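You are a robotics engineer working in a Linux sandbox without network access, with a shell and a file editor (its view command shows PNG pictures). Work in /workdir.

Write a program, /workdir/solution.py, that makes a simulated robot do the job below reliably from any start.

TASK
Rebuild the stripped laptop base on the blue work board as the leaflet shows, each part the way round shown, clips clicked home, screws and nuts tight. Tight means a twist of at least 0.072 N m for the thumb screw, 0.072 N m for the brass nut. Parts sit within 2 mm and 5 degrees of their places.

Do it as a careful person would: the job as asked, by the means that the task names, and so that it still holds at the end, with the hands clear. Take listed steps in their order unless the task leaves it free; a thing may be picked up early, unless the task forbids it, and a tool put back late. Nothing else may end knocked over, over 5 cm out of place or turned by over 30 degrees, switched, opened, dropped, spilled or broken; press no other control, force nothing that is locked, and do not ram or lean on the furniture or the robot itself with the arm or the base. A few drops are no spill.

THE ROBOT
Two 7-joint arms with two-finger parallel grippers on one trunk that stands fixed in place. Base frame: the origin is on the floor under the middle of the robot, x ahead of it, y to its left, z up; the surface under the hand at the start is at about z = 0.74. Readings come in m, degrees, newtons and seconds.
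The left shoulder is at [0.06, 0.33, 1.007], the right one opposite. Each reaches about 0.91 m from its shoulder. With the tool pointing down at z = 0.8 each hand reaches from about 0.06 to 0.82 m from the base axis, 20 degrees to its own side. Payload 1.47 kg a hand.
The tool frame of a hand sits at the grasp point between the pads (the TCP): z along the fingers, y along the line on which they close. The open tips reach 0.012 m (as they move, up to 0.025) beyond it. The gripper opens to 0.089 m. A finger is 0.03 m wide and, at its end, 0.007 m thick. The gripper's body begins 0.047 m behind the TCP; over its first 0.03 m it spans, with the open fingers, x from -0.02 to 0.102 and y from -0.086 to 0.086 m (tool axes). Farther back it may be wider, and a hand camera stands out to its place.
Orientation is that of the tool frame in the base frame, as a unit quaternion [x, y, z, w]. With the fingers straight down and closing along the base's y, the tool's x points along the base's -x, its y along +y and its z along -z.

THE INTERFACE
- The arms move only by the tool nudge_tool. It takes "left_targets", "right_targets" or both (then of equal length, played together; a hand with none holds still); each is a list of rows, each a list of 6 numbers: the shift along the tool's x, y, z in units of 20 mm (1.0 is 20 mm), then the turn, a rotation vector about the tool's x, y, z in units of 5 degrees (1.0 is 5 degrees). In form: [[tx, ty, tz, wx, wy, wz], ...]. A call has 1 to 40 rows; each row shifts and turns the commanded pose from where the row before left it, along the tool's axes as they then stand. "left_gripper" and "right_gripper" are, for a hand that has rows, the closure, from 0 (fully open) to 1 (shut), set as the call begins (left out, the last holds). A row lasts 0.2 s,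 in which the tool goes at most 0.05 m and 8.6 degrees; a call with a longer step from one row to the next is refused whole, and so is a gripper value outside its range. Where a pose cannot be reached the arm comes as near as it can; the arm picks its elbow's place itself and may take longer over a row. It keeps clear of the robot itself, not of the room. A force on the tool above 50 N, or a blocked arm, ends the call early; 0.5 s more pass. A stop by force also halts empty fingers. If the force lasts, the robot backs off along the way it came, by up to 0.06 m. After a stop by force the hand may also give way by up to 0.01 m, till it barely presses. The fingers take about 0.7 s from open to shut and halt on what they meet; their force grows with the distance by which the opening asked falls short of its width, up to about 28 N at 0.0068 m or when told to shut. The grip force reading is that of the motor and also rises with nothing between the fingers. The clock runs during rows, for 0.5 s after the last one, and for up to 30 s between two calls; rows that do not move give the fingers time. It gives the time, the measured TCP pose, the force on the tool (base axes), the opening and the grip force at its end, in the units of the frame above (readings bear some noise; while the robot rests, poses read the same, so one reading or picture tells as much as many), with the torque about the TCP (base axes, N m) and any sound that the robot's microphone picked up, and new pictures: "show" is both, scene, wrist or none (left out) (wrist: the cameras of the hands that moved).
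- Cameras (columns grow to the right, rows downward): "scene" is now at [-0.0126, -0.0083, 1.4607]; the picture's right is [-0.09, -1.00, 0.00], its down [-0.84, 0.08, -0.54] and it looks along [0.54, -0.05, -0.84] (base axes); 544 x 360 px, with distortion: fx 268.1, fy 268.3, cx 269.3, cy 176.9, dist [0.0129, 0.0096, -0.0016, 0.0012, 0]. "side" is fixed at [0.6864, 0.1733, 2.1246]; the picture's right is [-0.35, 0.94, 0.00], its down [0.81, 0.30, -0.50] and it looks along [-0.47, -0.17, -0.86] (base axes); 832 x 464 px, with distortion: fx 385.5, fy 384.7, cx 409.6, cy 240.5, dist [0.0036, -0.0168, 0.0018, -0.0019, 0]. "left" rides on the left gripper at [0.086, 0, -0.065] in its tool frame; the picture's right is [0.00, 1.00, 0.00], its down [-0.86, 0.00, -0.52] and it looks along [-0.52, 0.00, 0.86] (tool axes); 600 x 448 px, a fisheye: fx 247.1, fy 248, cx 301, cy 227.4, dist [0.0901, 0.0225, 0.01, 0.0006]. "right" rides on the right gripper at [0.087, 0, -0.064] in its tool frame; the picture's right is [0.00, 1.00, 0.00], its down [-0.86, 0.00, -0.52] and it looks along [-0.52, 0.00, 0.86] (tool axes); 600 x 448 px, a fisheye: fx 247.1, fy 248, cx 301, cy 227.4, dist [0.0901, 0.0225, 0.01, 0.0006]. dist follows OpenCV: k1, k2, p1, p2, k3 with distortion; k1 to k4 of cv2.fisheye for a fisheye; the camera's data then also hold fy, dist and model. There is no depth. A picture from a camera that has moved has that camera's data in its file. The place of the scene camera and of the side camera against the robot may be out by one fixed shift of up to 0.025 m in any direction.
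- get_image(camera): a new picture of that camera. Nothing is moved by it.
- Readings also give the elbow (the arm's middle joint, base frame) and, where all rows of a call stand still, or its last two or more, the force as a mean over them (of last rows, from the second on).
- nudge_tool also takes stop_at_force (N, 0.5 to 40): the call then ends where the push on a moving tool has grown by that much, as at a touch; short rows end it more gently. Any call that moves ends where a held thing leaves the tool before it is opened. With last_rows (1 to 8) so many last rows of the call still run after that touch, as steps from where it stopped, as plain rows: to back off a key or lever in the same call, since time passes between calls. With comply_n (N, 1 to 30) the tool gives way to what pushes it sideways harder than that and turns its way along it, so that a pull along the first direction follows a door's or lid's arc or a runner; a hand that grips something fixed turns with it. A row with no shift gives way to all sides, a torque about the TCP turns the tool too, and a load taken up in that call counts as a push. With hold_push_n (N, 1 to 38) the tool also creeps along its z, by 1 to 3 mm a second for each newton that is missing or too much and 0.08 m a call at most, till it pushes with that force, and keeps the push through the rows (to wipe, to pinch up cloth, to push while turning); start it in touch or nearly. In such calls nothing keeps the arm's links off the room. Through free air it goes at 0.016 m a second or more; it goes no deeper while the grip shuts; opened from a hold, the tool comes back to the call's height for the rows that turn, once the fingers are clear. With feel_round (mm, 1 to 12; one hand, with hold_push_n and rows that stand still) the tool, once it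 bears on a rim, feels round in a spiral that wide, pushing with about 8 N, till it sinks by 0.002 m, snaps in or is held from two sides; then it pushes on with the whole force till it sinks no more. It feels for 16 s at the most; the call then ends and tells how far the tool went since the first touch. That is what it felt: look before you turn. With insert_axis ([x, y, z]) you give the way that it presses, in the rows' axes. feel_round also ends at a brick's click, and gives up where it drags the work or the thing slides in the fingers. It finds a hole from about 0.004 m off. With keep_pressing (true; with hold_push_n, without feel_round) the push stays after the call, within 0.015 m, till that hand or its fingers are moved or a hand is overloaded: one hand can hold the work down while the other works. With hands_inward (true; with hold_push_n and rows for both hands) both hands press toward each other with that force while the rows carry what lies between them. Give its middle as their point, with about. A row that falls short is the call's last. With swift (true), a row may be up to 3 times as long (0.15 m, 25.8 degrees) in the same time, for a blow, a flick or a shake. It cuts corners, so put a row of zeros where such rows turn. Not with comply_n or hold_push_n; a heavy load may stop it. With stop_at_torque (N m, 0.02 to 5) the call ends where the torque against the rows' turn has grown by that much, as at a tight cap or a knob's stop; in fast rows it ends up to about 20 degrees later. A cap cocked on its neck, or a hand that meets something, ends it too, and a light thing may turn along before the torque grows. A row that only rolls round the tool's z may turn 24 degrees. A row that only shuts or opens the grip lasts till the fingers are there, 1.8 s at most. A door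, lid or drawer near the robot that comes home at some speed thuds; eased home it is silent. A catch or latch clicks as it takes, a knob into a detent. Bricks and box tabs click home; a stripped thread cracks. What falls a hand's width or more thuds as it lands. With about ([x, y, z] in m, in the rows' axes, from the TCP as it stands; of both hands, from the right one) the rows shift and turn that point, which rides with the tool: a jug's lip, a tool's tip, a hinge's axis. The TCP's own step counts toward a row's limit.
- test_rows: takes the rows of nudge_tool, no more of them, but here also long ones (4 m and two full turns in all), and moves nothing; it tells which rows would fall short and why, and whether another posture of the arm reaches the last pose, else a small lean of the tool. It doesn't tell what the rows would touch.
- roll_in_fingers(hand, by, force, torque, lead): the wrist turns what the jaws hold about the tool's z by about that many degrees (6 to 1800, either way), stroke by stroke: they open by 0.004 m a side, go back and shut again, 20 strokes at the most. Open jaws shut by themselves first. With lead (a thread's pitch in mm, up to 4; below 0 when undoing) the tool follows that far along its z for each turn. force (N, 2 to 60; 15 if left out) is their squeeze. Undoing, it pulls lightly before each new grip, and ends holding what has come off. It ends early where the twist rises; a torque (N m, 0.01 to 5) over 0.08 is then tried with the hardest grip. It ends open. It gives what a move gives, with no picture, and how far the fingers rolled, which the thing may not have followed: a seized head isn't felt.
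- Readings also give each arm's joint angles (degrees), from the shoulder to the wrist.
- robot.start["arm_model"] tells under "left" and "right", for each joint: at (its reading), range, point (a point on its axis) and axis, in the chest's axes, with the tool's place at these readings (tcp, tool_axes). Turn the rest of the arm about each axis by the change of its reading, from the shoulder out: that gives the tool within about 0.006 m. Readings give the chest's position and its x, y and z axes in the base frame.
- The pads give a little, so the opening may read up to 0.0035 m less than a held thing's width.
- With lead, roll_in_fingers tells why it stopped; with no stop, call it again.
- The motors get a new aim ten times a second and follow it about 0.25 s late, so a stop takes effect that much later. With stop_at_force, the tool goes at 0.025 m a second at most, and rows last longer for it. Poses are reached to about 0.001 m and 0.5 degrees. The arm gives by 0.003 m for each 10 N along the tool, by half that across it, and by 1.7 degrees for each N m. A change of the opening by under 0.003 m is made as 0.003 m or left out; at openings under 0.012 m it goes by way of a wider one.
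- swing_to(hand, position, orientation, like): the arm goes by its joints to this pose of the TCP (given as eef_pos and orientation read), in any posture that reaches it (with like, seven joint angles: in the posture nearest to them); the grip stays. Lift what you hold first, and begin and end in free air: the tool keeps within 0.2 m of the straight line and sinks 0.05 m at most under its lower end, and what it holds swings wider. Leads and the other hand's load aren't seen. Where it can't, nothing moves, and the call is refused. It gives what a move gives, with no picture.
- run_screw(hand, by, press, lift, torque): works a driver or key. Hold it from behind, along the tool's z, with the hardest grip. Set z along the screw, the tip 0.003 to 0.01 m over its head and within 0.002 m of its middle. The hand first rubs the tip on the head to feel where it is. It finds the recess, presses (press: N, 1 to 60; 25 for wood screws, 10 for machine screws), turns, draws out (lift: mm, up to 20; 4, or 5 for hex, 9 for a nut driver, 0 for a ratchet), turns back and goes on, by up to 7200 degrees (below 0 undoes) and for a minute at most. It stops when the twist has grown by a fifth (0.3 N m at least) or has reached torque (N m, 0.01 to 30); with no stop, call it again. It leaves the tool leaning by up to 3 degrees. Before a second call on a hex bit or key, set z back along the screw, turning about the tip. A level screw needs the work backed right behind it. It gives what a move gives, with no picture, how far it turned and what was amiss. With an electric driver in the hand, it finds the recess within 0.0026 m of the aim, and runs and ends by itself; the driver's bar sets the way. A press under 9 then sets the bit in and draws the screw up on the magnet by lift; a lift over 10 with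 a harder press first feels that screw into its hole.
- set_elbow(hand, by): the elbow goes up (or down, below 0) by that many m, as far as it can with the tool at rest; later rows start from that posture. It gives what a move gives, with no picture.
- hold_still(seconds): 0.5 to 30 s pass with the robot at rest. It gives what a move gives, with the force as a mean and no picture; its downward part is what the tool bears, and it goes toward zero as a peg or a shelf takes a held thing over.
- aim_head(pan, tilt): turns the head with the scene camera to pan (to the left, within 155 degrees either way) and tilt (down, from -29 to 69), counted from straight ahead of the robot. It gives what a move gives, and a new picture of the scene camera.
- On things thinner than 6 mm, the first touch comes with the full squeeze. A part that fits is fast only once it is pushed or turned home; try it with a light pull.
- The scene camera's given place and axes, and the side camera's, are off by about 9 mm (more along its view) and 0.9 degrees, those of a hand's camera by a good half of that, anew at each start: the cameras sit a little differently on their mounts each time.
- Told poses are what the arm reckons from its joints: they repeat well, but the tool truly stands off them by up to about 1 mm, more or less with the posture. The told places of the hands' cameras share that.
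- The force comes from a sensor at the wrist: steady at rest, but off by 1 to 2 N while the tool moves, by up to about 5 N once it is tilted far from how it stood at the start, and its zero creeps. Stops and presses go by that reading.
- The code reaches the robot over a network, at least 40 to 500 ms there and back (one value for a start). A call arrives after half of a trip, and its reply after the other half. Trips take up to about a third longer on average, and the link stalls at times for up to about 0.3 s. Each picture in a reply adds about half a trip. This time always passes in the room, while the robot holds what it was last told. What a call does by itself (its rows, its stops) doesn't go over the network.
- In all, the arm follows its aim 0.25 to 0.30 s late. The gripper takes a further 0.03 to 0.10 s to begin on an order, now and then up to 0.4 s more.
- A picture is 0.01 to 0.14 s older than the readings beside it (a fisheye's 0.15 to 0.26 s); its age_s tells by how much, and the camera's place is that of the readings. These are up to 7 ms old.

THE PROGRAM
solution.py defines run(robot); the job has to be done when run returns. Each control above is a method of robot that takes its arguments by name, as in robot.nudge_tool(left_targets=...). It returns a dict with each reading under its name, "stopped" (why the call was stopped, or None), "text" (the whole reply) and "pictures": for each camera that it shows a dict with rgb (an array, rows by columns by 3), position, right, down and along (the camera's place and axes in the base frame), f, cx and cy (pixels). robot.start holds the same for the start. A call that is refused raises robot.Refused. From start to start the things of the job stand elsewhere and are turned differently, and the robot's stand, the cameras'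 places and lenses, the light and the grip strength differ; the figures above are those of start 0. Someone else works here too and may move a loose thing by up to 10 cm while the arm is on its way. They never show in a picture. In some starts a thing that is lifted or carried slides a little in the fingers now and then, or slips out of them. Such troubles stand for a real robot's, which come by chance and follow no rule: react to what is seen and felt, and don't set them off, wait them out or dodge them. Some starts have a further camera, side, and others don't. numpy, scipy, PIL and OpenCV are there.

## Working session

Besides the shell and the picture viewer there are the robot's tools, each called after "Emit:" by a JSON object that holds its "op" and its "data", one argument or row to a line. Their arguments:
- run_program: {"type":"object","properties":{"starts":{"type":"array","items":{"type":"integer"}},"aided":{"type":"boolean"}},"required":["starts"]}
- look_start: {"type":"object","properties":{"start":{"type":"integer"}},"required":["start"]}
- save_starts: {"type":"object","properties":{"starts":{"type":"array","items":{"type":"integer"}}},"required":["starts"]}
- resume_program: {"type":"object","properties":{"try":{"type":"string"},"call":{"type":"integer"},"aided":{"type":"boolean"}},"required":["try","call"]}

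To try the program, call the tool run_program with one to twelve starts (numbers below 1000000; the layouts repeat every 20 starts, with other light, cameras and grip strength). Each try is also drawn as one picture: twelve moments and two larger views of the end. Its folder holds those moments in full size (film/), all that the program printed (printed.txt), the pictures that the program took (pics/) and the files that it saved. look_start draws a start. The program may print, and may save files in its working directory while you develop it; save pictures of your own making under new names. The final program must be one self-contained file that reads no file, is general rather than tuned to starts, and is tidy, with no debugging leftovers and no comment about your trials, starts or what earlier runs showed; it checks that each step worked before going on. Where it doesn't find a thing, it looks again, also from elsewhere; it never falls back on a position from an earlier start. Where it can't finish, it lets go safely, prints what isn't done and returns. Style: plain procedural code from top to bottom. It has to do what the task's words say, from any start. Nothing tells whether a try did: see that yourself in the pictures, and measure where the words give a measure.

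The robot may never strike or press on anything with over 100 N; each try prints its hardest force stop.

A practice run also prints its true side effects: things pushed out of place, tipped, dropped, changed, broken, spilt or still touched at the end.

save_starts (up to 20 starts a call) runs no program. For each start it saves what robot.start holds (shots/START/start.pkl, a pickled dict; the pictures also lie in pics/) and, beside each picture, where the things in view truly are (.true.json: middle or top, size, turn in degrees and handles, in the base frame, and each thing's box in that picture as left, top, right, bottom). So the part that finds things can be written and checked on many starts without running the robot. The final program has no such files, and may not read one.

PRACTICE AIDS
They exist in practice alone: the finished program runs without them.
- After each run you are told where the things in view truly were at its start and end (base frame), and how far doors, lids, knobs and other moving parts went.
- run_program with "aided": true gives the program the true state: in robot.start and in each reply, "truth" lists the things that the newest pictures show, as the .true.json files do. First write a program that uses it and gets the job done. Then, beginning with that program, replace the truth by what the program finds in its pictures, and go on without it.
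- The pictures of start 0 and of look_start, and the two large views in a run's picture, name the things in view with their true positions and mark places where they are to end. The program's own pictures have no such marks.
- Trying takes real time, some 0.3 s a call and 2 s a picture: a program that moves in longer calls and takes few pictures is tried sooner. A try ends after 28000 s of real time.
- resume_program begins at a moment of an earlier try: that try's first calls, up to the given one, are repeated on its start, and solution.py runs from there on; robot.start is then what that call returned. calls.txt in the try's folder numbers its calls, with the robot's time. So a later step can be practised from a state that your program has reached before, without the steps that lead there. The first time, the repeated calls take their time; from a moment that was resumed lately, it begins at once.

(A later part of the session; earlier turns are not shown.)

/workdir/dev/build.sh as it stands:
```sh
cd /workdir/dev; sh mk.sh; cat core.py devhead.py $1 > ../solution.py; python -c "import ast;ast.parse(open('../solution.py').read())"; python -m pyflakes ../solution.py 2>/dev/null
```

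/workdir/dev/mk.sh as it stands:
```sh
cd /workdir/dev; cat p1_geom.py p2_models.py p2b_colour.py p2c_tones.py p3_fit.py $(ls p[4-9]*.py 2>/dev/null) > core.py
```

```bash
cd /workdir/dev; cat p1_geom.py p2_models.py p3_fit.py; cat data.py rep.py
```

```text
"""Rebuilds the stripped laptop base, part by part, in the order of the leaflet."""
import itertools
import math
import re

import cv2
import numpy as np
from scipy.optimize import least_squares
from scipy.spatial.transform import Rotation

# Lengths are in mm and angles in degrees; metres appear only in the talk with the robot.
# A pose is a 4 x 4 matrix. A part's own frame has its origin under the part's middle and
# the axes that the laptop base has when the part is fitted: x to the back, y to the left.


# ---------------------------------------------------------------- poses and cameras

def shift(x=0.0, y=0.0, z=0.0):
    pose = np.eye(4)
    pose[:3, 3] = x, y, z
    return pose


def spin(vector):
    pose = np.eye(4)
    pose[:3, :3] = Rotation.from_rotvec(vector, degrees=True).as_matrix()
    return pose


def turn(axis, angle):
    return spin(np.eye(3)["xyz".index(axis)] * angle)


def inverse(pose):
    return np.linalg.inv(pose)


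def carry(pose, points):
    return np.asarray(points, float) @ pose[:3, :3].T + pose[:3, 3]


def unit(vectors):
    return vectors / (np.linalg.norm(vectors, axis=-1, keepdims=True) + 1e-12)


def rotation_of(pose):
    return Rotation.from_matrix(pose[:3, :3]).as_rotvec(degrees=True)


def yaw_of(pose):
    return math.degrees(math.atan2(pose[1, 0] - pose[0, 1], pose[0, 0] + pose[1, 1]))


def tilt_of(pose):
    return math.degrees(math.acos(np.clip(pose[2, 2], -1, 1)))


def close(first, second, distance, angle):
    off = inverse(first) @ second
    return np.linalg.norm(off[:3, 3]) <= distance and np.linalg.norm(rotation_of(off)) <= angle


def frame(origin, z, x):
    """A pose with its z along a direction and its x as near as can be to another."""
    pose = shift(*origin)
    y = unit(np.cross(z, x))
    pose[:3, :3] = np.array([np.cross(y, unit(z)), y, unit(z)]).T
    return pose


def wrap(angle, period=360.0):
    return (angle + period / 2) % period - period / 2


def project(view, points):
    """Pixels at which a view shows points that are given in the robot's frame."""
    q = (np.asarray(points, float) - view["pose"][:3, 3]) @ view["pose"][:3, :3]
    k = view["dist"]
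    if view["model"] == "fisheye":
        radius = np.hypot(q[..., 0], q[..., 1]) + 1e-9
        angle = np.arctan2(radius, q[..., 2])
        a2 = angle * angle
        scale = angle * (1 + a2 * (k[0] + a2 * (k[1] + a2 * (k[2] + a2 * k[3])))) / radius
    else:
        depth = np.maximum(q[..., 2], 1e-3)
        r2 = np.minimum((q[..., 0] ** 2 + q[..., 1] ** 2) / depth ** 2, 4.0)
        scale = (1 + r2 * (k[0] + r2 * k[1])) / depth
    return np.stack([q[..., 0] * scale * view["f"] + view["cx"], q[..., 1] * scale * view["fy"] + view["cy"]], -1)


def sample(image, pixels):
    pixels = pixels.astype(np.float32)
    return cv2.remap(image, pixels[..., 0], pixels[..., 1], cv2.INTER_LINEAR, borderMode=cv2.BORDER_REPLICATE)


# ---------------------------------------------------------------- shapes of the things

def prism(ring, z0, z1, top, side=None, place=np.eye(4)):
    """A convex solid: an anticlockwise outline raised from z0 to z1. With z0 == z1 it is a print."""
    ring = np.array(ring, float)
    count = len(ring)
    along = unit(np.roll(ring, -1, 0) - ring)
    normals = np.r_[np.c_[along[:, 1], -along[:, 0], np.zeros(count)], [[0, 0, 1], [0, 0, -1]]]
    printed = z0 == z1
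    upper = carry(place, np.c_[ring, np.full(count, z1 + 0.02 * printed)])
    lower = carry(place, np.c_[ring, np.full(count, z0)])
    normals = normals @ place[:3, :3].T
    edges = []
    for i in range(count):
        j = (i + 1) % count
        edges.append((upper[i], upper[j], normals[-2], normals[-2] if printed else normals[i], True))
        if not printed:
            edges.append((lower[i], lower[j], normals[-1], normals[i], True))
            edges.append((lower[j], upper[j], normals[i], normals[j], normals[i] @ normals[j] < 0.6))
    corners = np.r_[upper, lower]
    middle = (corners.min(0) + corners.max(0)) / 2
    return {"normals": normals, "limits": np.sum(normals * np.r_[upper, upper[:1], lower[:1]], 1),
            "colours": [side or top] * count + [top, side or top], "edges": edges, "corners": corners,
            "middle": middle, "radius": np.linalg.norm(corners - middle, axis=1).max(), "printed": printed}


def arc(x, y, radius, first, last, count):
    angles = np.radians(np.linspace(first, last, count))
    return list(zip(x + radius * np.cos(angles), y + radius * np.sin(angles)))


def box(x0, x1, y0, y1, z0, z1, top, side=None, corner=0.0):
    ring = [(x1, y1), (x0, y1), (x0, y0), (x1, y0)]
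    if corner:
        inset = [(x1 - corner, y1 - corner), (x0 + corner, y1 - corner), (x0 + corner, y0 + corner), (x1 - corner, y0 + corner)]
        ring = [p for i, (x, y) in enumerate(inset) for p in arc(x, y, corner, 90 * i, 90 * i + 90, 4)]
    return prism(ring, z0, z1, top, side)


def disc(x, y, radius, z0, z1, top, side=None, place=np.eye(4)):
    count = 24 if radius > 3 else 12
    return prism(arc(x, y, radius * (1 + 3.3 / count ** 2), 0, 360 - 360 / count, count), z0, z1, top, side, place)


def oval(half_length, radius, z, colour):
    return prism(arc(0, half_length - radius, radius, 0, 180, 9) + arc(0, radius - half_length, radius, 180, 360, 9), z, z, colour)


def pipe(points, z, radius, colour):
    solids = []
    for (x0, y0), (x1, y1) in zip(points, points[1:]):
        place = shift(x0, y0, z) @ turn("z", math.degrees(math.atan2(y1 - y0, x1 - x0))) @ turn("y", 90)
        solids.append(disc(0, 0, radius, -0.4, math.hypot(x1 - x0, y1 - y0) + 0.4, colour, place=place))
    return solids


def guides(x0, x1, y0, y1, z0, z1, leg, colour):
    """Four angles round the corners of a rectangle."""
    solids = []
    for x, inward_x in ((x0, 1), (x1, -1)):
        for y, inward_y in ((y0, 1), (y1, -1)):
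            for length_x, length_y in ((leg, 0), (0, leg)):
                solids.append(box(*sorted([x - 2 * inward_x, x + length_x * inward_x]),
                                  *sorted([y - 2 * inward_y, y + length_y * inward_y]), z0, z1, colour))
    return solids


SHAPES = {
    "base": [
        box(-105, 105, -150, 150, -3, 0, "shell"),
        box(55, 97, -62, 130, 0, 0, "panel"), box(42, 94, -130, -78, 0, 0, "panel"),
        box(-76, 38, -145, 34.5, 0, 0, "panel"), box(-68, 22, 47, 113.5, 0, 0, "panel"),
        box(-57, 13, 98, 104, 0, 1.6, "black"), box(-57, 13, 56, 62, 0, 1.6, "black"),
        box(17.5, 20.5, 65, 95, 0, 5.5, "any"), box(28, 42, 80, 90, 0, 4.4, "plastic"),
        box(-55, 5, 141, 145.5, 0, 4.4, "plastic"), box(27, 45.7, 128.2, 149, 0, 4.3, "any"),
        *[disc(x, y, 4, 0, 4.4, "plastic") for x, y in ((35, 98), (35, 72), (1, 128), (-51, 128))],
        *[disc(x, y, 3.4, 0, 7, "plastic") for x, y in ((28, -138), (6, -20), (-46, -20), (-54, -100), (-8, -92))],
        *[disc(x, y, 4.9, 0, 7, "plastic") for x, y in ((28, 22), (-64, -138))],
        *[disc(x, y, 2, 0, 13, "any") for x, y in ((28, 22), (-64, -138))],
        *[disc(-90, y, 2.2, 0, 9, "any") for y in (130, 70, -70, -130)],
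        *[box(x - 4.4, x + 4.4, y - 4.4, y + 4.4, 0, 7, "brass", "plastic", 1.5) for x, y in ((28, -66), (-64, 22))],
        *guides(52, 100, -66.5, 134.5, 0, 6.8, 16, "plastic"), *guides(39.7, 96.3, -132.3, -75.7, 0, 5.2, 10, "plastic"),
        *guides(-61.4, 17.4, 52.6, 107.4, 0, 5.5, 10, "plastic"),
        *[box(x0, x1, y, y + 2.7, 0, 11.4, "shell") for x0, x1, y in ((48.5, 105, 147.3), (-105, -64, 147.3), (0, 105, -150), (-105, -47, -150))],
        box(102.3, 105, -150, -67, 0, 11.4, "shell"), box(95, 105, 140, 150, 0, 14.3, "shell"), box(95, 105, -150, -145, 0, 14.3, "shell"),
        *[box(*sorted([x * x0, x * 113.5]), *sorted([y * y0, y * 158.5]), -3, 3.5, "shell")
          for x in (1, -1) for y in (1, -1) for x0, y0 in ((106, 120.5), (75, 151))]],
    "fan": [
        prism(arc(10, 10, 18, 0, 90, 8) + [(-28, 28), (-28, -28), (28, -28)], 0, 10, "casing", "black"),
        disc(-1, 1, 16.7, 10, 10, "black"),
        box(-39, -28, -8, 8, 0, 3, "cream")],
    "speaker": [
        box(-8, 8, -24, 24, 0, 13, "charcoal", "black", corner=2),
        box(-6, 6, 24, 35, 0, 4.5, "blue"), box(-6, 6, -35, -24, 0, 4.5, "blue"),
        disc(0, 29.7, 2.3, 4.5, 4.5, "hole"), disc(0, -29.7, 2.3, 4.5, 4.5, "hole"),
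        oval(15.4, 5.6, 13.2, "trim"), oval(12.9, 3.9, 13.21, "charcoal")],
    "drive": [
        box(-39, 39, -27, 27, 0, 8, "white", "black", corner=2),
        box(23, 33, -22, 22, 8, 8, "blue"),
        box(35, 39, -13, 13, 8, 8, "gold")],
    "switch card": [
        box(-8, 8, -18, 18, 0, 2, "orange", corner=2),
        box(-7, 7, -7, 7, 2, 9, "steel"),
        disc(0, 0, 4, 9, 9, "black"),
        disc(0, 13, 1.75, 2, 2, "hole"), disc(0, -13, 1.75, 2, 2, "hole")],
    "port card": [
        box(-32, 32, -11, 11, 0, 1.6, "red", corner=2),
        box(3, 17, -3, 11, 1.6, 8.6, "steel"), box(-17, -3, -3, 11, 1.6, 8.6, "steel"),
        disc(26, -6, 1.8, 1.6, 1.6, "hole"), disc(-26, -6, 1.8, 1.6, 1.6, "hole")],
    "jack": [
        box(-7, 7, -8, 8, 0, 13, "black"),
        box(-7, 7, 2.2, 8, 13, 13, "orange"),
        box(-5, -1, -7.8, -4.4, 13, 13, "red"),
        disc(0, 6.5, 4.6, 8, 8, "orange", place=turn("z", 180) @ turn("x", 90)),
        disc(0, 6.5, 2.6, 8.01, 8.01, "hole", place=turn("z", 180) @ turn("x", 90))],
    "mainboard": [
        box(-54, 54, -88, 88, 0, 1.6, "green", corner=3),
        *[disc(x, y, 5.2, 1.6, 1.6, "ring") for x, y in ((46, 80), (-46, 80), (46, -8), (-46, -80))],
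        box(13, 35, 8, 68, 1.6, 4.6, "bed"), box(-39, -17, 8, 68, 1.6, 4.6, "bed"),
        box(39.8, 43.6, 11, 65, 1.6, 5.1, "cream"), box(-12.4, -8.6, 11, 65, 1.6, 5.1, "cream"),
        box(-10, 30, -54, -14, 1.6, 4.8, "cream"),
        box(-44.5, -23.5, -38, -14, 1.6, 4.6, "bed"),
        disc(-32, -59, 10, 1.6, 3.6, "bed"), box(-38, -26, -61, -57, 3.6, 3.6, "gold"),
        box(35.4, 44, -48.6, -19.6, 1.6, 8.6, "plastic"),
        box(7, 15, -88, -74, 1.6, 7.6, "steel"), box(-10, 5, -88, -74, 1.6, 8.6, "steel"), box(-28, -13, -88, -74, 1.6, 13.6, "steel"),
        *[disc(10, y, 3, 1.6, 8, "brass") for y in (-6, -62)], *[disc(10, y, 1.4, 8, 13, "steel") for y in (-6, -62)],
        *guides(8.7, 39.3, 3.7, 72.3, 1.6, 6.6, 7, "steel"), *guides(-43.3, -12.7, 3.7, 72.3, 1.6, 6.6, 7, "steel"),
        *guides(-47.8, -20.2, -41.3, -10.7, 1.6, 6.5, 6, "steel")],
    "screw": [
        disc(0, 0, 6.15, -9.6, -1.8, "any", "knurl", turn("x", 180)), disc(0, 0, 3.5, 0, 1.8, "knurl"), disc(0, 0, 1.45, -5.2, 0, "knurl")],
    "processor": [
        prism([(17.5, 17.5), (-11.5, 17.5), (-17.5, 11.5), (-17.5, -17.5), (17.5, -17.5)], 0, 1.5, "green"),
        prism([(-6.5, 17.5), (-11.5, 17.5), (-17.5, 11.5), (-17.5, 6.5)], 1.5, 1.5, "gold"),
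        box(-11, 12.6, -12.6, 11, 1.5, 2.7, "white", corner=1.5)],
    "heat sink": [
        box(-16.7, 16.7, -19.7, 19.7, 0, 2, "copper", corner=1),
        box(-6, 6, 19.7, 34, 0, 1.6, "steel"), box(-6, 6, -34, -19.7, 0, 1.6, "steel"),
        disc(0, 28, 1.9, 1.6, 1.6, "hole"), disc(0, -28, 1.9, 1.6, 1.6, "hole"),
        box(51, 100, -52.3, -42, -17, 1.5, "fins"),
        *pipe([(-13, 0), (16, 0), (28, -2.5), (35, -9), (38, -19), (39, -33), (43, -43), (54, -47), (100, -47)], 4.8, 2.9, "copper")],
    "nut": [
        disc(0, 0, 6.25, 2, 10, "brass", "dull brass"), disc(0, 0, 6.1, -2, -2, "brass", place=turn("x", 180)),
        disc(0, 0, 3.5, -2, 0, "brass", "dull brass", turn("x", 180)),
        disc(0, 0, 1.6, 10, 10, "hole"), disc(0, 0, 1.6, 0, 0, "hole", place=turn("x", 180))],
    "memory": [
        box(-15, 15, -34, 34, 0, 3, "green"),
        box(11, 15, -31.5, 9, 3, 3, "gold"), box(11, 15, 13, 32, 3, 3, "gold"),
        *[box(-12.4, 6.5, y - 6.5, y + 6.5, 3, 4.2, "black") for y in (-24, -8, 8, 24)]],
    "cell": [disc(0, 0, 10, 0, 3.2, "white", "steel")],
    "radio card": [
        box(-13.5, 13.5, -15, 15, 0, 1.4, "blue"),
        box(9.5, 13.5, -13.5, 13.5, 1.4, 1.4, "any"),
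        box(-10, 7, -12, 12, 1.4, 2.9, "white")],
    "battery": [
        box(-24, 24, -100, 100, 0, 18, "black", corner=1),
        box(-18.1, 18.1, -22, 78.3, 18, 18, "white"), box(-18.1, 18.1, 78.3, 92.2, 18, 18, "red"),
        box(-24, -17, -76, -54, 18, 18, "gold")],
    "board": [box(-200, 140, -440, 440, -11, -3, "board", "hole")],
    "pad": [box(-11, 11, -13, 13, 0, 17, "pink")],
    "sticker": [box(-6.5, 6.5, -45, 45, 0, 0.1, "cream")],
    "foam": [
        box(-11, 11, -45, 45, 0, 9, "pink"),
        disc(0, 25, 1.7, 9, 9, "hole"), disc(0, -25, 1.7, 9, 9, "hole")],
}


# The ways in which a thing can lie, if there are more than one.
LIES = {
    "speaker": [np.eye(4), turn("y", 25), turn("y", 90)],
    "jack": [np.eye(4), turn("y", 90), turn("y", -90), turn("x", 90), turn("x", -90), turn("y", 180)],
    "nut": [np.eye(4), turn("y", 90)],
    "screw": [turn("y", 90)],
    "heat sink": [np.eye(4), spin([-4, -9, 0])],
}

ROUND = ("screw", "nut", "cell")
SMALL = ("screw", "nut", "jack", "speaker")

# The turn about its own upright axis after which a thing looks the same again, if less than a full turn.
PERIODS = {"switch card": 180, "foam": 180, "sticker": 180}

# Turns after which a thing looks much the same, so that they have to be tried out.
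QUARTERS = [turn("z", angle) for angle in (90, 180, 270)]
LOOKALIKES = {
    "fan": QUARTERS, "processor": QUARTERS, "radio card": QUARTERS, "switch card": [], "cell": [],
    "heat sink": [spin([8, 0, 0]), spin([-8, 0, 0]), spin([0, 8, 0]), spin([0, -8, 0])],
    "speaker": [turn("y", angle) for angle in (25, -25, 90, -90, 180)],
    "jack": [spin(vector) for vector in Rotation.create_group("O").as_rotvec(degrees=True)],
    "screw": [turn("z", angle) @ turn("y", 90) for angle in range(0, 360, 30)],
    "nut": [turn("z", angle) @ turn("y", 90) for angle in range(0, 360, 30)] + [np.eye(4), turn("y", 180)],
}


def corners_of(solids, pose=np.eye(4)):
    return carry(pose, np.concatenate([solid["corners"] for solid in solids]))


def middle_of(name, pose):
    return carry(pose, SHAPES[name][0]["middle"])


def solids_of(thing):
    return thing.get("solids") or SHAPES[thing["name"]]


# ---------------------------------------------------------------- fitting a shape to pictures

def cast(solids, eye, targets):
    """First solid face on the line from the eye to each target: its colour, and the share of the way to it."""
    lines = targets - eye
    lengths = np.linalg.norm(lines, axis=1)
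    nearest = np.full(len(targets), np.inf)
    colours = np.full(len(targets), COLOUR_NAMES.index("any"))
    for solid in solids:
        to_middle = solid["middle"] - eye
        near = np.flatnonzero(to_middle @ to_middle - (lines @ to_middle / lengths) ** 2 <= solid["radius"] ** 2)
        if len(near) == 0:
            continue
        rates = lines[near] @ solid["normals"].T
        rates[np.abs(rates) < 1e-9] = 1e-9
        shares = (solid["limits"] - solid["normals"] @ eye) / rates
        entries = np.where(rates < 0, shares, -np.inf)
        faces = entries.argmax(1)
        entry = entries.max(1)
        hit = (entry > 0) & (entry < np.where(rates > 0, shares, np.inf).min(1)) & (entry < nearest[near])
        nearest[near[hit]] = entry[hit]
        colours[near[hit]] = np.array([COLOUR_NAMES.index(c) for c in solid["colours"]])[faces[hit]]
    return colours, nearest


def in_sight(view, points, blockers=()):
    """Which points lie in the usable part of the picture with no finger or other blocker before them."""
    pixels = project(view, points)
    height, width = view["tones"].shape[:2]
    seen = (pixels[:, 0] > 5) & (pixels[:, 0] < width - 6) & (pixels[:, 1] > 5) & (pixels[:, 1] < height - 6)
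    if view["model"] == "fisheye":
        seen &= (np.hypot(pixels[:, 0] - width / 2, pixels[:, 1] - height / 2) < 0.49 * width) & (pixels[:, 1] < 0.87 * height)
    for solids, pose in list(view["blockers"]) + list(blockers):
        back = inverse(pose)
        seen &= cast(solids, carry(back, view["pose"][:3, 3]), carry(back, points))[1] > 1
    return seen


def outline(solids, pose, view, blockers=(), most=450):
    """Points on the edges that the view shows, with each edge's direction and the colours to both sides."""
    eye = carry(inverse(pose), view["pose"][:3, 3])
    start, end, first, second, sharp = (np.array(column) for column in zip(*[e for s in solids for e in s["edges"]]))
    faces_first, faces_second = np.sum((eye - start) * first, 1) > 0, np.sum((eye - start) * second, 1) > 0
    shown = (faces_first != faces_second) | (faces_first & sharp)
    start, end = start[shown], end[shown]
    lengths = np.linalg.norm(end - start, axis=1)
    pixel = np.linalg.norm(start.mean(0) - eye) / view["f"]
    steps = np.arange(0.3 * pixel, lengths.sum(), max(1.2 * pixel, lengths.sum() / (2 * most)))
    index = np.searchsorted(np.cumsum(lengths), steps)
    along = unit(end - start)[index]
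    points = end[index] - along * (np.cumsum(lengths)[index] - steps)[:, None]
    distances = np.linalg.norm(points - eye, axis=1)
    aside = unit(np.cross(along, points - eye)) * (distances / view["f"])[:, None]
    colours, shares = cast(solids, eye, np.r_[points - 1.2 * aside, points + 1.2 * aside, points - 0.2 * aside, points + 0.2 * aside])
    colours, shares = colours.reshape(4, -1), shares.reshape(4, -1)
    keep = (shares[2:].min(0) > 1 - 1.5 / distances) & (colours[0] != colours[1]) & np.all(colours[:2] == colours[2:], 0)
    keep &= in_sight(view, carry(pose, points), blockers)
    return points[keep], along[keep], aside[keep], colours[0, keep], colours[1, keep]


def edge_strengths(solids, pose, view, reach, blockers=()):
    """For each outline point, how much the picture looks like that edge at steps along its normal."""
    points, along, aside, before, after = outline(solids, pose, view, blockers)
    if len(points) < 8:
        return None
    pixels = project(view, carry(pose, points))
    tangents = unit(project(view, carry(pose, points + 0.1 * along)) - pixels)
    normals = np.c_[-tangents[:, 1], tangents[:, 0]]
    normals *= np.sign(np.sum(normals * (project(view, carry(pose, points + aside)) - pixels), 1))[:, None]
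    steps = np.arange(-reach - 2, reach + 2.01, 0.5)
    line = pixels[:, None] + normals[:, None] * steps[:, None]
    grey = sum(sample(view["picture"], line + tangents[:, None] * k) for k in (-0.8, 0, 0.8)) / 3
    slopes = np.linalg.norm(grey[:, 5:-3] - grey[:, 3:-5], axis=2)
    tones = sample(view["tones"], line)
    match = 1.0
    for near, far, colours, beyond in ((tones[:, :-8], tones[:, 8:], before, after), (tones[:, 8:], tones[:, :-8], after, before)):
        match = match * likeness(near, colours[:, None])
        match[beyond == 0] *= 1.05 - 0.6 * likeness(far[beyond == 0], colours[beyond == 0, None])
    return {"points": points, "pixels": pixels, "normals": normals, "steps": steps[4:-4], "slopes": slopes,
            "strengths": slopes / (slopes + 12) * match}


def edge_offsets(edges, expected, reach):
    """The likeliest place of each edge along its normal, to a fraction of a pixel, and its weight."""
    slopes, steps = edges["slopes"], edges["steps"]
    peaks = np.zeros(slopes.shape, bool)
    peaks[:, 1:-1] = (slopes[:, 1:-1] >= slopes[:, :-2]) & (slopes[:, 1:-1] > slopes[:, 2:])
    rated = edges["strengths"] * peaks / (1 + ((steps - expected[:, None]) / reach) ** 4)
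    rows, best = np.arange(len(slopes)), np.clip(rated.argmax(1), 1, len(steps) - 2)
    left, middle, right = slopes[rows, best - 1], slopes[rows, best], slopes[rows, best + 1]
    return steps[best] + 0.25 * np.clip((left - right) / np.minimum(left - 2 * middle + right, -1e-6), -1, 1), rated[rows, best]


def common_offset(edges, reach):
    """The shift of the whole outline in the picture that suits all edges best, as offsets along the normals."""
    grid = np.arange(-reach, reach + 0.1, 0.75)
    shifts = np.array([(u, v) for u in grid for v in grid if math.hypot(u, v) <= reach])
    offsets = edges["normals"] @ shifts.T
    columns = np.clip(np.rint((offsets - edges["steps"][0]) * 2).astype(int), 0, len(edges["steps"]) - 1)
    totals = np.take_along_axis(edges["strengths"], columns, 1).sum(0)
    return offsets[:, np.argmax(totals * (1 - 0.1 * np.sum(shifts ** 2, 1) / reach ** 2))]


def adjust(scene, spreads, reaches, searches=True):
    """Least squares on edges. scene(values) lists (solids, pose, view, blockers); spreads are the values' priors.

    Returns the values and the share of outline points that ended on an edge of the picture."""
    spreads = np.array(spreads, float)
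    values, agreement = np.zeros(len(spreads)), 0.0
    for stage, reach in enumerate(reaches):
        found = []
        for number, (solids, pose, view, blockers) in enumerate(scene(values)):
            edges = edge_strengths(solids, pose, view, reach + 1, blockers)
            if edges:
                rough = searches and stage == 0
                expected = common_offset(edges, reach) if rough else np.zeros(len(edges["points"]))
                offsets, weights = edge_offsets(edges, expected, min(reach, 2.5) if rough else reach)
                found.append((number, edges, offsets, weights))
        if not found:
            return values, 0.0

        def misses(trial):
            placed = scene(trial)
            return np.concatenate([np.sum((project(placed[n][2], carry(placed[n][1], e["points"])) - e["pixels"]) * e["normals"], 1) - o
                                   for n, e, o, _ in found])

        weights = np.concatenate([w for *_, w in found])
        errors = misses(values)
        rates = np.array([(misses(values + 0.01 * step) - errors) / 0.01 for step in np.eye(len(values))]).T
        change = np.zeros(len(values))
        for softness in np.geomspace(reach, max(0.4, reach / 4), 5):
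            trust = 2 * weights / (1 + ((errors + rates @ change) / softness) ** 2)
            change = -np.linalg.solve((rates.T * trust) @ rates + np.diag(spreads ** -2), (rates.T * trust) @ errors + values / spreads ** 2)
        values = values + change
        agreement = float(np.mean(np.minimum(weights / 0.15, 1) * np.exp(-(errors + rates @ change) ** 2)))
    return values, agreement


def fit(solids, pose, views, spreads, reaches=(6, 3, 2, 1.5), axes=np.eye(4), blockers=()):
    """Refines a pose. The spreads limit its shifts along and turns about the given axes, through its middle."""
    corners = np.concatenate([s["corners"] for s in solids])
    pivot = shift(*carry(pose, corners.mean(0)))
    pivot[:3, :3] = axes[:3, :3]
    local = inverse(pivot) @ pose

    def moved(values):
        return pivot @ shift(*values[:3]) @ spin(values[3:]) @ local

    values, agreement = adjust(lambda v: [(solids, moved(v), view, blockers) for view in views], spreads, reaches)
    return moved(values), agreement


import sys,glob,pickle,time,json,re; sys.path.insert(0,'/workdir/dev')
import core
from core import *
import view as V
np.set_printoptions(precision=2,suppress=True,linewidth=170)
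O={0:(0,0),1:(-50,100),11:(-50,100),2:(100,50),3:(100,200),4:(-50,150),5:(50,150),8:(50,150),12:(50,150),6:(0,200),18:(0,200),7:(100,150),9:(50,50),10:(100,100),15:(100,100),17:(100,100),13:(-50,0),14:(50,100),16:(100,0),19:(0,50)}
def true_base(s): return shift(490+O[s%20][0],-80+O[s%20][1],751)
def begin(start):
    world.clear(); world.update(readings=dict(start),mounts={},rays={},aims={},snapped=False)
def load(run,pat='v*.pkl'):
    out=[]
    for f in sorted(glob.glob(f'/workdir/runs/{run}/{pat}')):
        p,r=pickle.load(open(f,'rb')); world['readings'].update(r); n=f.split('/')[-1][:-4]
        v=make_view(n.split('_')[-1],p); v['name']=n; v['rgb']=p['rgb']; out.append(v)
    return out
def overlay(view,items,c,size,N=300,g=0.75):
    p=dict(view,rgb=view['picture'].astype(np.uint8),position=view['pose'][:3,3]/1000,right=view['pose'][:3,0],down=view['pose'][:3,1],along=view['pose'][:3,2])
    c=np.array(c)/1000; size/=1000
    im=V.fv(p,c,size,size/N,g); o,ex,ey,n=V.facing(p,c,size,size/N); d=c-p['position']; d/=np.linalg.norm(d)
    for solids,pose in items:
        pts=carry(pose,outline(solids,pose,view)[0])/1000
        r=pts-p['position']; q=p['position']+r*((c-p['position'])@d/(r@d))[:,None]-o
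        for u,v in zip(q@ex/(ex@ex),q@ey/(ey@ey)):
            if 0<=u<n-1 and 0<=v<n-1: im[int(v+.5),int(u+.5)]=(255,0,255)
    return im
NAMES={'laptop speaker':'speaker','red port card':'port card','orange switch card':'switch card','laptop mainboard':'mainboard','socket processor':'processor','laptop heat sink':'heat sink','laptop fan':'fan','power jack':'jack','small drive':'drive','thumb screw':'screw','brass nut':'nut','laptop memory':'memory','radio card':'radio card','clock cell':'cell','long battery':'battery'}
def truth(s):
    out=[]
    for f in glob.glob(f'/workdir/shots/{s%20}/pics/*.true.json'):
        for t in json.load(open(f))['things']:
            n=[v for k,v in NAMES.items() if k in t['name'] or t['name'].endswith(v)]
            if n and not any(o[0]==n[0] and math.dist(o[1],np.array(t['centre'])*1000)<3 for o in out): out.append((n[0],np.array(t['centre'])*1000,t.get('yaw'),t.get('tilt')))
    return out
def box_middle(name,pose):
    c=corners_of(SHAPES[name]); return carry(pose,(c.min(0)+c.max(0))/2)
def survey008(s):
    M=pickle.load(open('/workdir/dev/mounts008.pkl','rb')); run=f'008_start{s}'; begin(pickle.load(open(f'/workdir/runs/{run}/start.pkl','rb')))
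    for h in HANDS: world['mounts'][h]=M[s,h][0]
    return load(run),M[s,'left'][1]
def pic(run,n):
    k=pickle.load(open(f'/workdir/runs/{run}/p{n:03d}.pkl','rb')); rgb=cv2.imdecode(k['png'],1)
    v=dict(k,picture=rgb.astype(np.float32),rgb=rgb,name=f'p{n}'); v['tones']=tones_of(v['picture'])
    world.setdefault('rays',{})
    if v['camera'] not in world['rays']: world['rays'][v['camera']]=lines_of_sight(v)
    return v
def raw(run,ns,cols=2,scale=1.0,g=0.75,crop=None):
    ims=[]
    for n in ns:
        r,n=(n if isinstance(n,tuple) else (run,n))
        im=V.gam(pic(r,n)['rgb'],g)
        if crop: im=im[crop[1]:crop[3],crop[0]:crop[2]]
        im=cv2.resize(im,None,fx=scale,fy=scale,interpolation=cv2.INTER_CUBIC); cv2.putText(im,f'{r} p{n}',(5,15),0,0.5,(255,255,0)); ims.append(im)
    V.sheet(ims,cols)
"""python rep.py run first last [hand] : compact replies"""
import sys,re
run,a,b=sys.argv[1],int(sys.argv[2]),int(sys.argv[3])
for blk in ('\n'+open(f'/workdir/runs/{run}/replies.txt').read()).split('\n#')[1:]:
    L=blk.splitlines(); n=int(L[0].split()[0])
    if not a<=n<=b or 'get_image' in L[0]: continue
    head=re.sub(r"(\d\.\d\d)\d+",r"\1",L[0]).replace("'","").replace('nudge_tool ','').replace('_targets','')
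    d=dict(l.split(': ',1) for l in L[1:] if ': ' in l)
    h=sys.argv[4] if len(sys.argv)>4 else 'left' if 'left' in L[0] else 'right'
    odd=[l for l in L[1:] if not l.startswith(('time','left_','right_','chest','head pan','left joints','right joints')) and l.strip()]
    p=[round(1000*x,1) for x in eval(d[h+'_eef_pos'])] if h+'_eef_pos' in d else None
    print(head[:90],'t',d.get('time'),p,'F',d.get(h+'_force'),'M',d.get(h+'_moment'),'gap',d.get(h+'_finger_gap'),*([d.get(h+'_joint angles')] if len(sys.argv)>5 else []),' | '.join(odd)[:260])
```

```bash
cd /workdir/dev; cat > lint.py <<'E'
"""python lint.py file: undefined globals, unused functions, unused locals"""
import sys,ast,symtable,builtins
src=open(sys.argv[1]).read(); top=symtable.symtable(src,'x','exec')
defined={s.get_name() for s in top.get_symbols() if s.is_assigned() or s.is_imported() or s.is_namespace()}
used=set()
def walk(t,path):
    for s in t.get_symbols():
        if s.is_referenced() and (s.is_global() or t is top):
            used.add(s.get_name())
            if s.get_name() not in defined and not hasattr(builtins,s.get_name()): print('undefined',s.get_name(),'in',path)
    for c in t.get_children(): walk(c,path+'.'+c.get_name())
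walk(top,'')
print('unused globals:',sorted(defined-used-{'run'}))
for f in ast.walk(ast.parse(src)):
    if isinstance(f,ast.FunctionDef):
        st={n.id for n in ast.walk(f) if isinstance(n,ast.Name) and isinstance(n.ctx,ast.Store)}|{a.arg for a in f.args.args}
        ld={n.id for n in ast.walk(f) if isinstance(n,ast.Name) and isinstance(n.ctx,ast.Load)}
        if st-ld-{'_'}: print('unused in',f.name,st-ld-{'_'})
E
python mkrun.py ALL; sh build.sh e_run.py; python lint.py ../solution.py
```

```text
unused globals: ['TRUE_NAMES']
```

Emit:
{"op": "run_program", "data": {
  "starts": [0,2,4,9,12,13],
  "aided": true
}}

```text
start 0: the program ran to its end; ended at 3294 s after 1471 calls; force stops 0; side effects: none; picture: runs/012_start0/film.png
truly, at the start (base frame, m): laptop speaker middle [0.382, 0.252, 0.754], turned -95.0 degrees; laptop speaker middle [0.452, 0.357, 0.754], turned -94.0 degrees; red port card middle [0.425, 0.125, 0.76], turned -90.0 degrees; orange switch card middle [0.418, 0.265, 0.76], turned -90.0 degrees; laptop mainboard middle [0.558, -0.37, 0.77], turned -90.0 degrees; socket processor middle [0.335, -0.152, 0.757], turned -90.0 degrees; laptop heat sink middle [0.41, -0.315, 0.761], turned -90.0 degrees; laptop fan middle [0.351, -0.508, 0.753], turned 88.0 degrees; power jack middle [0.312, 0.243, 0.754], turned -163.0 degrees; small drive middle [0.51, 0.135, 0.752], turned -90.0 degrees; thumb screw middle [0.487, 0.357, 0.754], turned 87.0 degrees; thumb screw middle [0.281, 0.273, 0.746], turned -34.0 degrees; brass nut middle [0.485, -0.466, 0.753], turned -30.0 degrees; brass nut middle [0.314, -0.292, 0.753], turned -47.0 degrees; laptop memory middle [0.335, 0.038, 0.758], turned -90.0 degrees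; laptop memory middle [0.335, -0.064, 0.758], turned -90.0 degrees
truly, at the end (base frame, m): laptop speaker middle [0.402, 0.021, 0.757], turned -90.0 degrees; laptop speaker middle [0.402, -0.179, 0.757], turned -90.0 degrees; red port card middle [0.467, 0.054, 0.76], turned -90.0 degrees; orange switch card middle [0.526, 0.005, 0.76], turned -90.0 degrees; laptop mainboard middle [0.474, -0.138, 0.767], turned -90.0 degrees; socket processor middle [0.484, -0.172, 0.764], turned -90.0 degrees; laptop heat sink middle [0.525, -0.181, 0.763], turned -90.0 degrees; laptop fan middle [0.554, -0.183, 0.756], turned -90.0 degrees; power jack middle [0.527, 0.059, 0.758], turned -90.0 degrees; small drive middle [0.469, 0.001, 0.757], turned -90.0 degrees; thumb screw middle [0.427, -0.057, 0.762], turned -113.0 degrees; thumb screw middle [0.281, 0.273, 0.746], turned -123.0 degrees; brass nut middle [0.484, -0.2, 0.774], turned -4.0 degrees; brass nut middle [0.484, -0.144, 0.774], turned -58.0 degrees; laptop memory middle [0.491, 0.19, 0.75], turned -98.0 degrees; laptop memory middle [0.494, -0.081, 0.766], turned -166.0 degrees
FAILED 9 screw
FAILED 14 memory
FAILED 15 memory

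start 2: the program ran to its end; ended at 1257 s after 725 calls; force stops 0; side effects: lt main is still touched; lt screw is still touched; picture: runs/012_start2/film.png
truly, at the start (base frame, m): laptop speaker middle [0.632, 0.429, 0.748], turned -1.0 degrees; laptop speaker middle [0.412, 0.364, 0.754], turned 158.0 degrees; red port card middle [0.525, 0.175, 0.76], turned -90.0 degrees; orange switch card middle [0.518, 0.315, 0.76], turned -90.0 degrees; laptop mainboard middle [0.658, -0.32, 0.77], turned -90.0 degrees; socket processor middle [0.435, -0.102, 0.757], turned -90.0 degrees; laptop heat sink middle [0.51, -0.265, 0.761], turned -90.0 degrees; laptop fan middle [0.42, -0.397, 0.753], turned -52.0 degrees; power jack middle [0.423, 0.209, 0.754], turned -61.0 degrees; small drive middle [0.61, 0.185, 0.752], turned -90.0 degrees; thumb screw middle [0.575, 0.375, 0.754], turned -13.0 degrees; thumb screw middle [0.532, 0.358, 0.754], turned 153.0 degrees; brass nut middle [0.468, -0.459, 0.753], turned 0.0 degrees; brass nut middle [0.413, -0.204, 0.753], turned -87.0 degrees; laptop memory middle [0.435, 0.088, 0.758], turned -90.0 degrees; laptop memory middle [0.435, -0.014, 0.758], turned -90.0 degrees
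truly, at the end (base frame, m): laptop speaker middle [0.632, 0.429, 0.748], turned -1.0 degrees; laptop speaker middle [0.5, 0.07, 0.757], turned 90.0 degrees; red port card middle [0.565, 0.104, 0.76], turned -90.0 degrees; orange switch card middle [0.625, 0.055, 0.76], turned -90.0 degrees; laptop mainboard middle [0.572, -0.089, 0.766], turned -90.0 degrees; socket processor middle [0.435, -0.102, 0.757], turned -90.0 degrees; laptop heat sink middle [0.51, -0.265, 0.761], turned -90.0 degrees; laptop fan middle [0.652, -0.134, 0.756], turned -90.0 degrees; power jack middle [0.626, 0.108, 0.758], turned -90.0 degrees; small drive middle [0.568, 0.05, 0.757], turned -90.0 degrees; thumb screw middle [0.526, -0.008, 0.763], turned 161.0 degrees; thumb screw middle [0.664, 0.093, 0.757], turned -132.0 degrees; laptop memory middle [0.435, 0.088, 0.758], turned -90.0 degrees; laptop memory middle [0.435, -0.014, 0.758], turned -90.0 degrees; radio card middle [0.435, -0.168, 0.757], turned -90.0 degrees; clock cell middle [0.442, 0.17, 0.758], turned -90.0 degrees
FAILED 2 speaker
Traceback (most recent call last):
  File "solution.py", line 1885, in run
    note("STEP", i, STEPS[i][0]); ok = do_step(STEPS[i]); save_state(i)
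                                       ~~~~~~~^^^^^^^^^^
  File "solution.py", line 1816, in do_step
    if hand and secure(thing, step, hand):
                ~~~~~~^^^^^^^^^^^^^^^^^^^
  File "solution.py", line 1765, in secure
    return tighten(step, hand)
  File "solution.py", line 1750, in tighten
    text = ask("roll_in_fingers", hand=hand, by=120 if stops else 1440, force=25, torque=0.12, lead=0.05)["text"]
           ~~~^^^^^^^^^^^^^^^^^^^^^^^^^^^^^^^^^^^^^^^^^^^^^^^^^^^^^^^^^^^^^^^^^^^^^^^^^^^^^^^^^^^^^^^^^^^
  File "solution.py", line 1835, in ask
    reply = _ask(control, **arguments)
  File "solution.py", line 527, in ask
    reply = getattr(world["robot"], control)(**arguments)
Refused: the controller broke the call off; the robot may have moved

start 4: the program ran to its end; ended at 785 s after 361 calls; force stops 0; side effects: lt screw is still touched; picture: runs/012_start4/film.png
truly, at the start (base frame, m): laptop speaker middle [0.254, 0.327, 0.754], turned 42.0 degrees; laptop speaker middle [0.266, 0.414, 0.754], turned -129.0 degrees; red port card middle [0.375, 0.275, 0.76], turned -90.0 degrees; orange switch card middle [0.368, 0.415, 0.76], turned -90.0 degrees; laptop mainboard middle [0.508, -0.22, 0.77], turned -90.0 degrees; socket processor middle [0.285, -0.002, 0.757], turned -90.0 degrees; laptop heat sink middle [0.334, -0.176, 0.761], turned -82.0 degrees; laptop fan middle [0.306, -0.351, 0.753], turned 27.0 degrees; power jack middle [0.223, 0.189, 0.748], turned -170.0 degrees; small drive middle [0.46, 0.285, 0.752], turned -90.0 degrees; thumb screw middle [0.408, 0.479, 0.754], turned -18.0 degrees; thumb screw middle [0.338, 0.359, 0.754], turned -57.0 degrees; brass nut middle [0.434, -0.359, 0.753],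 turned 80.0 degrees; brass nut middle [0.25, -0.07, 0.753], turned 111.0 degrees; laptop memory middle [0.285, 0.188, 0.758], turned -90.0 degrees; laptop memory middle [0.285, 0.086, 0.758], turned -90.0 degrees
truly, at the end (base frame, m): laptop speaker middle [0.35, 0.17, 0.757], turned 90.0 degrees; laptop speaker middle [0.35, -0.03, 0.757], turned 90.0 degrees; red port card middle [0.415, 0.204, 0.76], turned -90.0 degrees; orange switch card middle [0.475, 0.155, 0.76], turned -90.0 degrees; laptop mainboard middle [0.422, 0.011, 0.766], turned -90.0 degrees; socket processor middle [0.285, -0.002, 0.757], turned -90.0 degrees; laptop heat sink middle [0.334, -0.176, 0.761], turned -82.0 degrees; laptop fan middle [0.502, -0.034, 0.756], turned -90.0 degrees; power jack middle [0.476, 0.208, 0.758], turned -90.0 degrees; small drive middle [0.418, 0.15, 0.757], turned -90.0 degrees; thumb screw middle [0.468, 0.004, 0.763], turned 121.0 degrees; thumb screw middle [0.376, 0.092, 0.763], turned 106.0 degrees; laptop memory middle [0.285, 0.188, 0.758], turned -90.0 degrees; laptop memory middle [0.285, 0.086, 0.758], turned -90.0 degrees; radio card middle [0.285, -0.068, 0.757], turned -90.0 degrees; clock cell middle [0.292, 0.27, 0.758], turned -90.0 degrees
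Traceback (most recent call last):
  File "solution.py", line 1885, in run
    note("STEP", i, STEPS[i][0]); ok = do_step(STEPS[i]); save_state(i)
                                       ~~~~~~~^^^^^^^^^^
  File "solution.py", line 1816, in do_step
    if hand and secure(thing, step, hand):
                ~~~~~~^^^^^^^^^^^^^^^^^^^
  File "solution.py", line 1765, in secure
    return tighten(step, hand)
  File "solution.py", line 1750, in tighten
    text = ask("roll_in_fingers", hand=hand, by=120 if stops else 1440, force=25, torque=0.12, lead=0.05)["text"]
           ~~~^^^^^^^^^^^^^^^^^^^^^^^^^^^^^^^^^^^^^^^^^^^^^^^^^^^^^^^^^^^^^^^^^^^^^^^^^^^^^^^^^^^^^^^^^^^
  File "solution.py", line 1835, in ask
    reply = _ask(control, **arguments)
  File "solution.py", line 527, in ask
    reply = getattr(world["robot"], control)(**arguments)
Refused: the controller broke the call off; the robot may have moved

start 9: the program ran to its end; ended at 959 s after 456 calls; force stops 0; side effects: none; picture: runs/012_start9/film.png
truly, at the start (base frame, m): laptop speaker middle [0.485, 0.415, 0.753], turned -15.0 degrees; laptop speaker middle [0.393, 0.208, 0.754], turned -172.0 degrees; red port card middle [0.475, 0.175, 0.76], turned -90.0 degrees; orange switch card middle [0.468, 0.315, 0.76], turned -90.0 degrees; laptop mainboard middle [0.608, -0.32, 0.77], turned -90.0 degrees; socket processor middle [0.385, -0.102, 0.757], turned -90.0 degrees; laptop heat sink middle [0.46, -0.265, 0.761], turned -90.0 degrees; laptop fan middle [0.471, -0.375, 0.753], turned -144.0 degrees; power jack middle [0.317, 0.339, 0.747], turned -60.0 degrees; small drive middle [0.56, 0.185, 0.752], turned -90.0 degrees; thumb screw middle [0.386, 0.324, 0.754],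 turned -84.0 degrees; thumb screw middle [0.371, 0.247, 0.754], turned 100.0 degrees; brass nut middle [0.404, -0.444, 0.753], turned -178.0 degrees; brass nut middle [0.328, -0.426, 0.746], turned -66.0 degrees; laptop memory middle [0.385, 0.088, 0.758], turned -90.0 degrees; laptop memory middle [0.385, -0.014, 0.758], turned -90.0 degrees
truly, at the end (base frame, m): laptop speaker middle [0.45, -0.129, 0.757], turned -90.0 degrees; laptop speaker middle [0.45, 0.07, 0.757], turned 90.0 degrees; red port card middle [0.515, 0.104, 0.76], turned -90.0 degrees; orange switch card middle [0.575, 0.055, 0.76], turned -90.0 degrees; laptop mainboard middle [0.522, -0.088, 0.766], turned -90.0 degrees; socket processor middle [0.385, -0.102, 0.757], turned -90.0 degrees; laptop heat sink middle [0.46, -0.265, 0.761], turned -90.0 degrees; laptop fan middle [0.602, -0.133, 0.756], turned -90.0 degrees; power jack middle [0.576, 0.109, 0.759], turned -91.0 degrees; small drive middle [0.518, 0.051, 0.757], turned -90.0 degrees; thumb screw middle [0.476, -0.007, 0.762], turned 33.0 degrees; thumb screw middle [0.491, -0.093, 0.766], turned -46.0 degrees; brass nut middle [0.404, -0.444, 0.753], turned -178.0 degrees; brass nut middle [0.328, -0.426, 0.746], turned -66.0 degrees; laptop memory middle [0.385, 0.088, 0.758], turned -90.0 degrees; laptop memory middle [0.385, -0.014, 0.758], turned -90.0 degrees
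FAILED 6 jack
Traceback (most recent call last):
  File "solution.py", line 1885, in run
    note("STEP", i, STEPS[i][0]); ok = do_step(STEPS[i]); save_state(i)
                                       ~~~~~~~^^^^^^^^^^
  File "solution.py", line 1816, in do_step
    if hand and secure(thing, step, hand):
                ~~~~~~^^^^^^^^^^^^^^^^^^^
  File "solution.py", line 1765, in secure
    return tighten(step, hand)
  File "solution.py", line 1750, in tighten
    text = ask("roll_in_fingers", hand=hand, by=120 if stops else 1440, force=25, torque=0.12, lead=0.05)["text"]
           ~~~^^^^^^^^^^^^^^^^^^^^^^^^^^^^^^^^^^^^^^^^^^^^^^^^^^^^^^^^^^^^^^^^^^^^^^^^^^^^^^^^^^^^^^^^^^^
  File "solution.py", line 1835, in ask
    reply = _ask(control, **arguments)
  File "solution.py", line 527, in ask
    reply = getattr(world["robot"], control)(**arguments)
Refused: the controller broke the call off; the robot may have moved

start 12: the program ran to its end; ended at 2371 s after 1140 calls; force stops 0; side effects: none; picture: runs/012_start12/film.png
truly, at the start (base frame, m): laptop speaker middle [0.546, 0.492, 0.754], turned 19.0 degrees; laptop speaker middle [0.414, 0.502, 0.754], turned -7.0 degrees; red port card middle [0.475, 0.275, 0.76], turned -90.0 degrees; orange switch card middle [0.468, 0.415, 0.76], turned -90.0 degrees; laptop mainboard middle [0.608, -0.22, 0.77], turned -90.0 degrees; socket processor middle [0.385, -0.002, 0.757], turned -90.0 degrees; laptop heat sink middle [0.46, -0.165, 0.761], turned -90.0 degrees; laptop fan middle [0.335, -0.216, 0.752], turned -124.0 degrees; power jack middle [0.582, 0.434, 0.754], turned -27.0 degrees; small drive middle [0.56, 0.285, 0.752], turned -90.0 degrees; thumb screw middle [0.354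, 0.435, 0.754], turned -84.0 degrees; thumb screw middle [0.358, 0.283, 0.754], turned 19.0 degrees; brass nut middle [0.321, 0.028, 0.745], turned -69.0 degrees; brass nut middle [0.46, -0.307, 0.753], turned 120.0 degrees; laptop memory middle [0.385, 0.188, 0.758], turned -90.0 degrees; laptop memory middle [0.385, 0.086, 0.758], turned -90.0 degrees
truly, at the end (base frame, m): laptop speaker middle [0.449, -0.031, 0.757], turned -90.0 degrees; laptop speaker middle [0.449, 0.169, 0.757], turned -90.0 degrees; red port card middle [0.514, 0.203, 0.76], turned -90.0 degrees; orange switch card middle [0.574, 0.155, 0.76], turned -90.0 degrees; laptop mainboard middle [0.521, 0.011, 0.766], turned -90.0 degrees; socket processor middle [0.53, -0.023, 0.764], turned -90.0 degrees; laptop heat sink middle [0.572, -0.032, 0.764], turned -90.0 degrees; laptop fan middle [0.602, -0.035, 0.756], turned -90.0 degrees; power jack middle [0.575, 0.208, 0.758], turned -90.0 degrees; small drive middle [0.517, 0.149, 0.757], turned -90.0 degrees; thumb screw middle [0.475, 0.091, 0.762], turned -106.0 degrees; brass nut middle [0.484, -0.147, 0.753], turned 144.0 degrees; brass nut middle [0.531, 0.005, 0.774], turned -48.0 degrees; laptop memory middle [0.493, 0.049, 0.764], turned -90.0 degrees; laptop memory middle [0.545, 0.049, 0.764], turned -90.0 degrees; radio card middle [0.487, -0.015, 0.764], turned -90.0 degrees
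FAILED 9 screw
FAILED 13 nut
FAILED 16 cell

start 13: the program ran to its end; ended at 744 s after 323 calls; force stops 0; side effects: lt main is still touched; picture: runs/012_start13/film.png
truly, at the start (base frame, m): laptop speaker middle [0.387, 0.357, 0.754], turned 0.0 degrees; laptop speaker middle [0.311, 0.276, 0.754], turned -53.0 degrees; red port card middle [0.375, 0.125, 0.76], turned -90.0 degrees; orange switch card middle [0.368, 0.265, 0.76], turned -90.0 degrees; laptop mainboard middle [0.508, -0.37, 0.77], turned -90.0 degrees; socket processor middle [0.285, -0.152, 0.757], turned -90.0 degrees; laptop heat sink middle [0.36, -0.315, 0.761], turned -90.0 degrees; laptop fan middle [0.342, -0.525, 0.752], turned 162.0 degrees; power jack middle [0.48, 0.249, 0.754], turned -150.0 degrees; small drive middle [0.46, 0.135, 0.752], turned -90.0 degrees; thumb screw middle [0.247, -0.044, 0.754], turned -87.0 degrees; thumb screw middle [0.398, 0.196, 0.754], turned -108.0 degrees; brass nut middle [0.369, -0.399, 0.753], turned 177.0 degrees; brass nut middle [0.233, -0.417, 0.745], turned -124.0 degrees; laptop memory middle [0.285, 0.038, 0.758], turned -90.0 degrees; laptop memory middle [0.285, -0.064, 0.758], turned -90.0 degrees
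truly, at the end (base frame, m): laptop speaker middle [0.35, -0.18, 0.757], turned -90.0 degrees; laptop speaker middle [0.35, 0.02, 0.757], turned -90.0 degrees; red port card middle [0.415, 0.054, 0.76], turned -90.0 degrees; orange switch card middle [0.475, 0.005, 0.76], turned -90.0 degrees; laptop mainboard middle [0.423, -0.138, 0.766], turned -90.0 degrees; socket processor middle [0.285, -0.152, 0.757], turned -90.0 degrees; laptop heat sink middle [0.296, -0.303, 0.753], turned -83.0 degrees; laptop fan middle [0.503, -0.183, 0.756], turned -90.0 degrees; power jack middle [0.476, 0.059, 0.758], turned -90.0 degrees; small drive middle [0.418, 0.001, 0.757], turned -90.0 degrees; thumb screw middle [0.376, -0.057, 0.762], turned -39.0 degrees; thumb screw middle [0.399, 0.194, 0.754], turned -71.0 degrees; brass nut middle [0.369, -0.399, 0.753], turned 177.0 degrees; brass nut middle [0.233, -0.417, 0.745], turned -124.0 degrees; laptop memory middle [0.285, 0.038, 0.758], turned -90.0 degrees; laptop memory middle [0.285, -0.064, 0.758], turned -90.0 degrees
Traceback (most recent call last):
  File "solution.py", line 1885, in run
    note("STEP", i, STEPS[i][0]); ok = do_step(STEPS[i]); save_state(i)
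                                       ~~~~~~~^^^^^^^^^^
  File "solution.py", line 1816, in do_step
    if hand and secure(thing, step, hand):
                ~~~~~~^^^^^^^^^^^^^^^^^^^
  File "solution.py", line 1765, in secure
    return tighten(step, hand)
  File "solution.py", line 1750, in tighten
    text = ask("roll_in_fingers", hand=hand, by=120 if stops else 1440, force=25, torque=0.12, lead=0.05)["text"]
           ~~~^^^^^^^^^^^^^^^^^^^^^^^^^^^^^^^^^^^^^^^^^^^^^^^^^^^^^^^^^^^^^^^^^^^^^^^^^^^^^^^^^^^^^^^^^^^
  File "solution.py", line 1835, in ask
    reply = _ask(control, **arguments)
  File "solution.py", line 527, in ask
    reply = getattr(world["robot"], control)(**arguments)
Refused: the controller broke the call off; the robot may have moved
```

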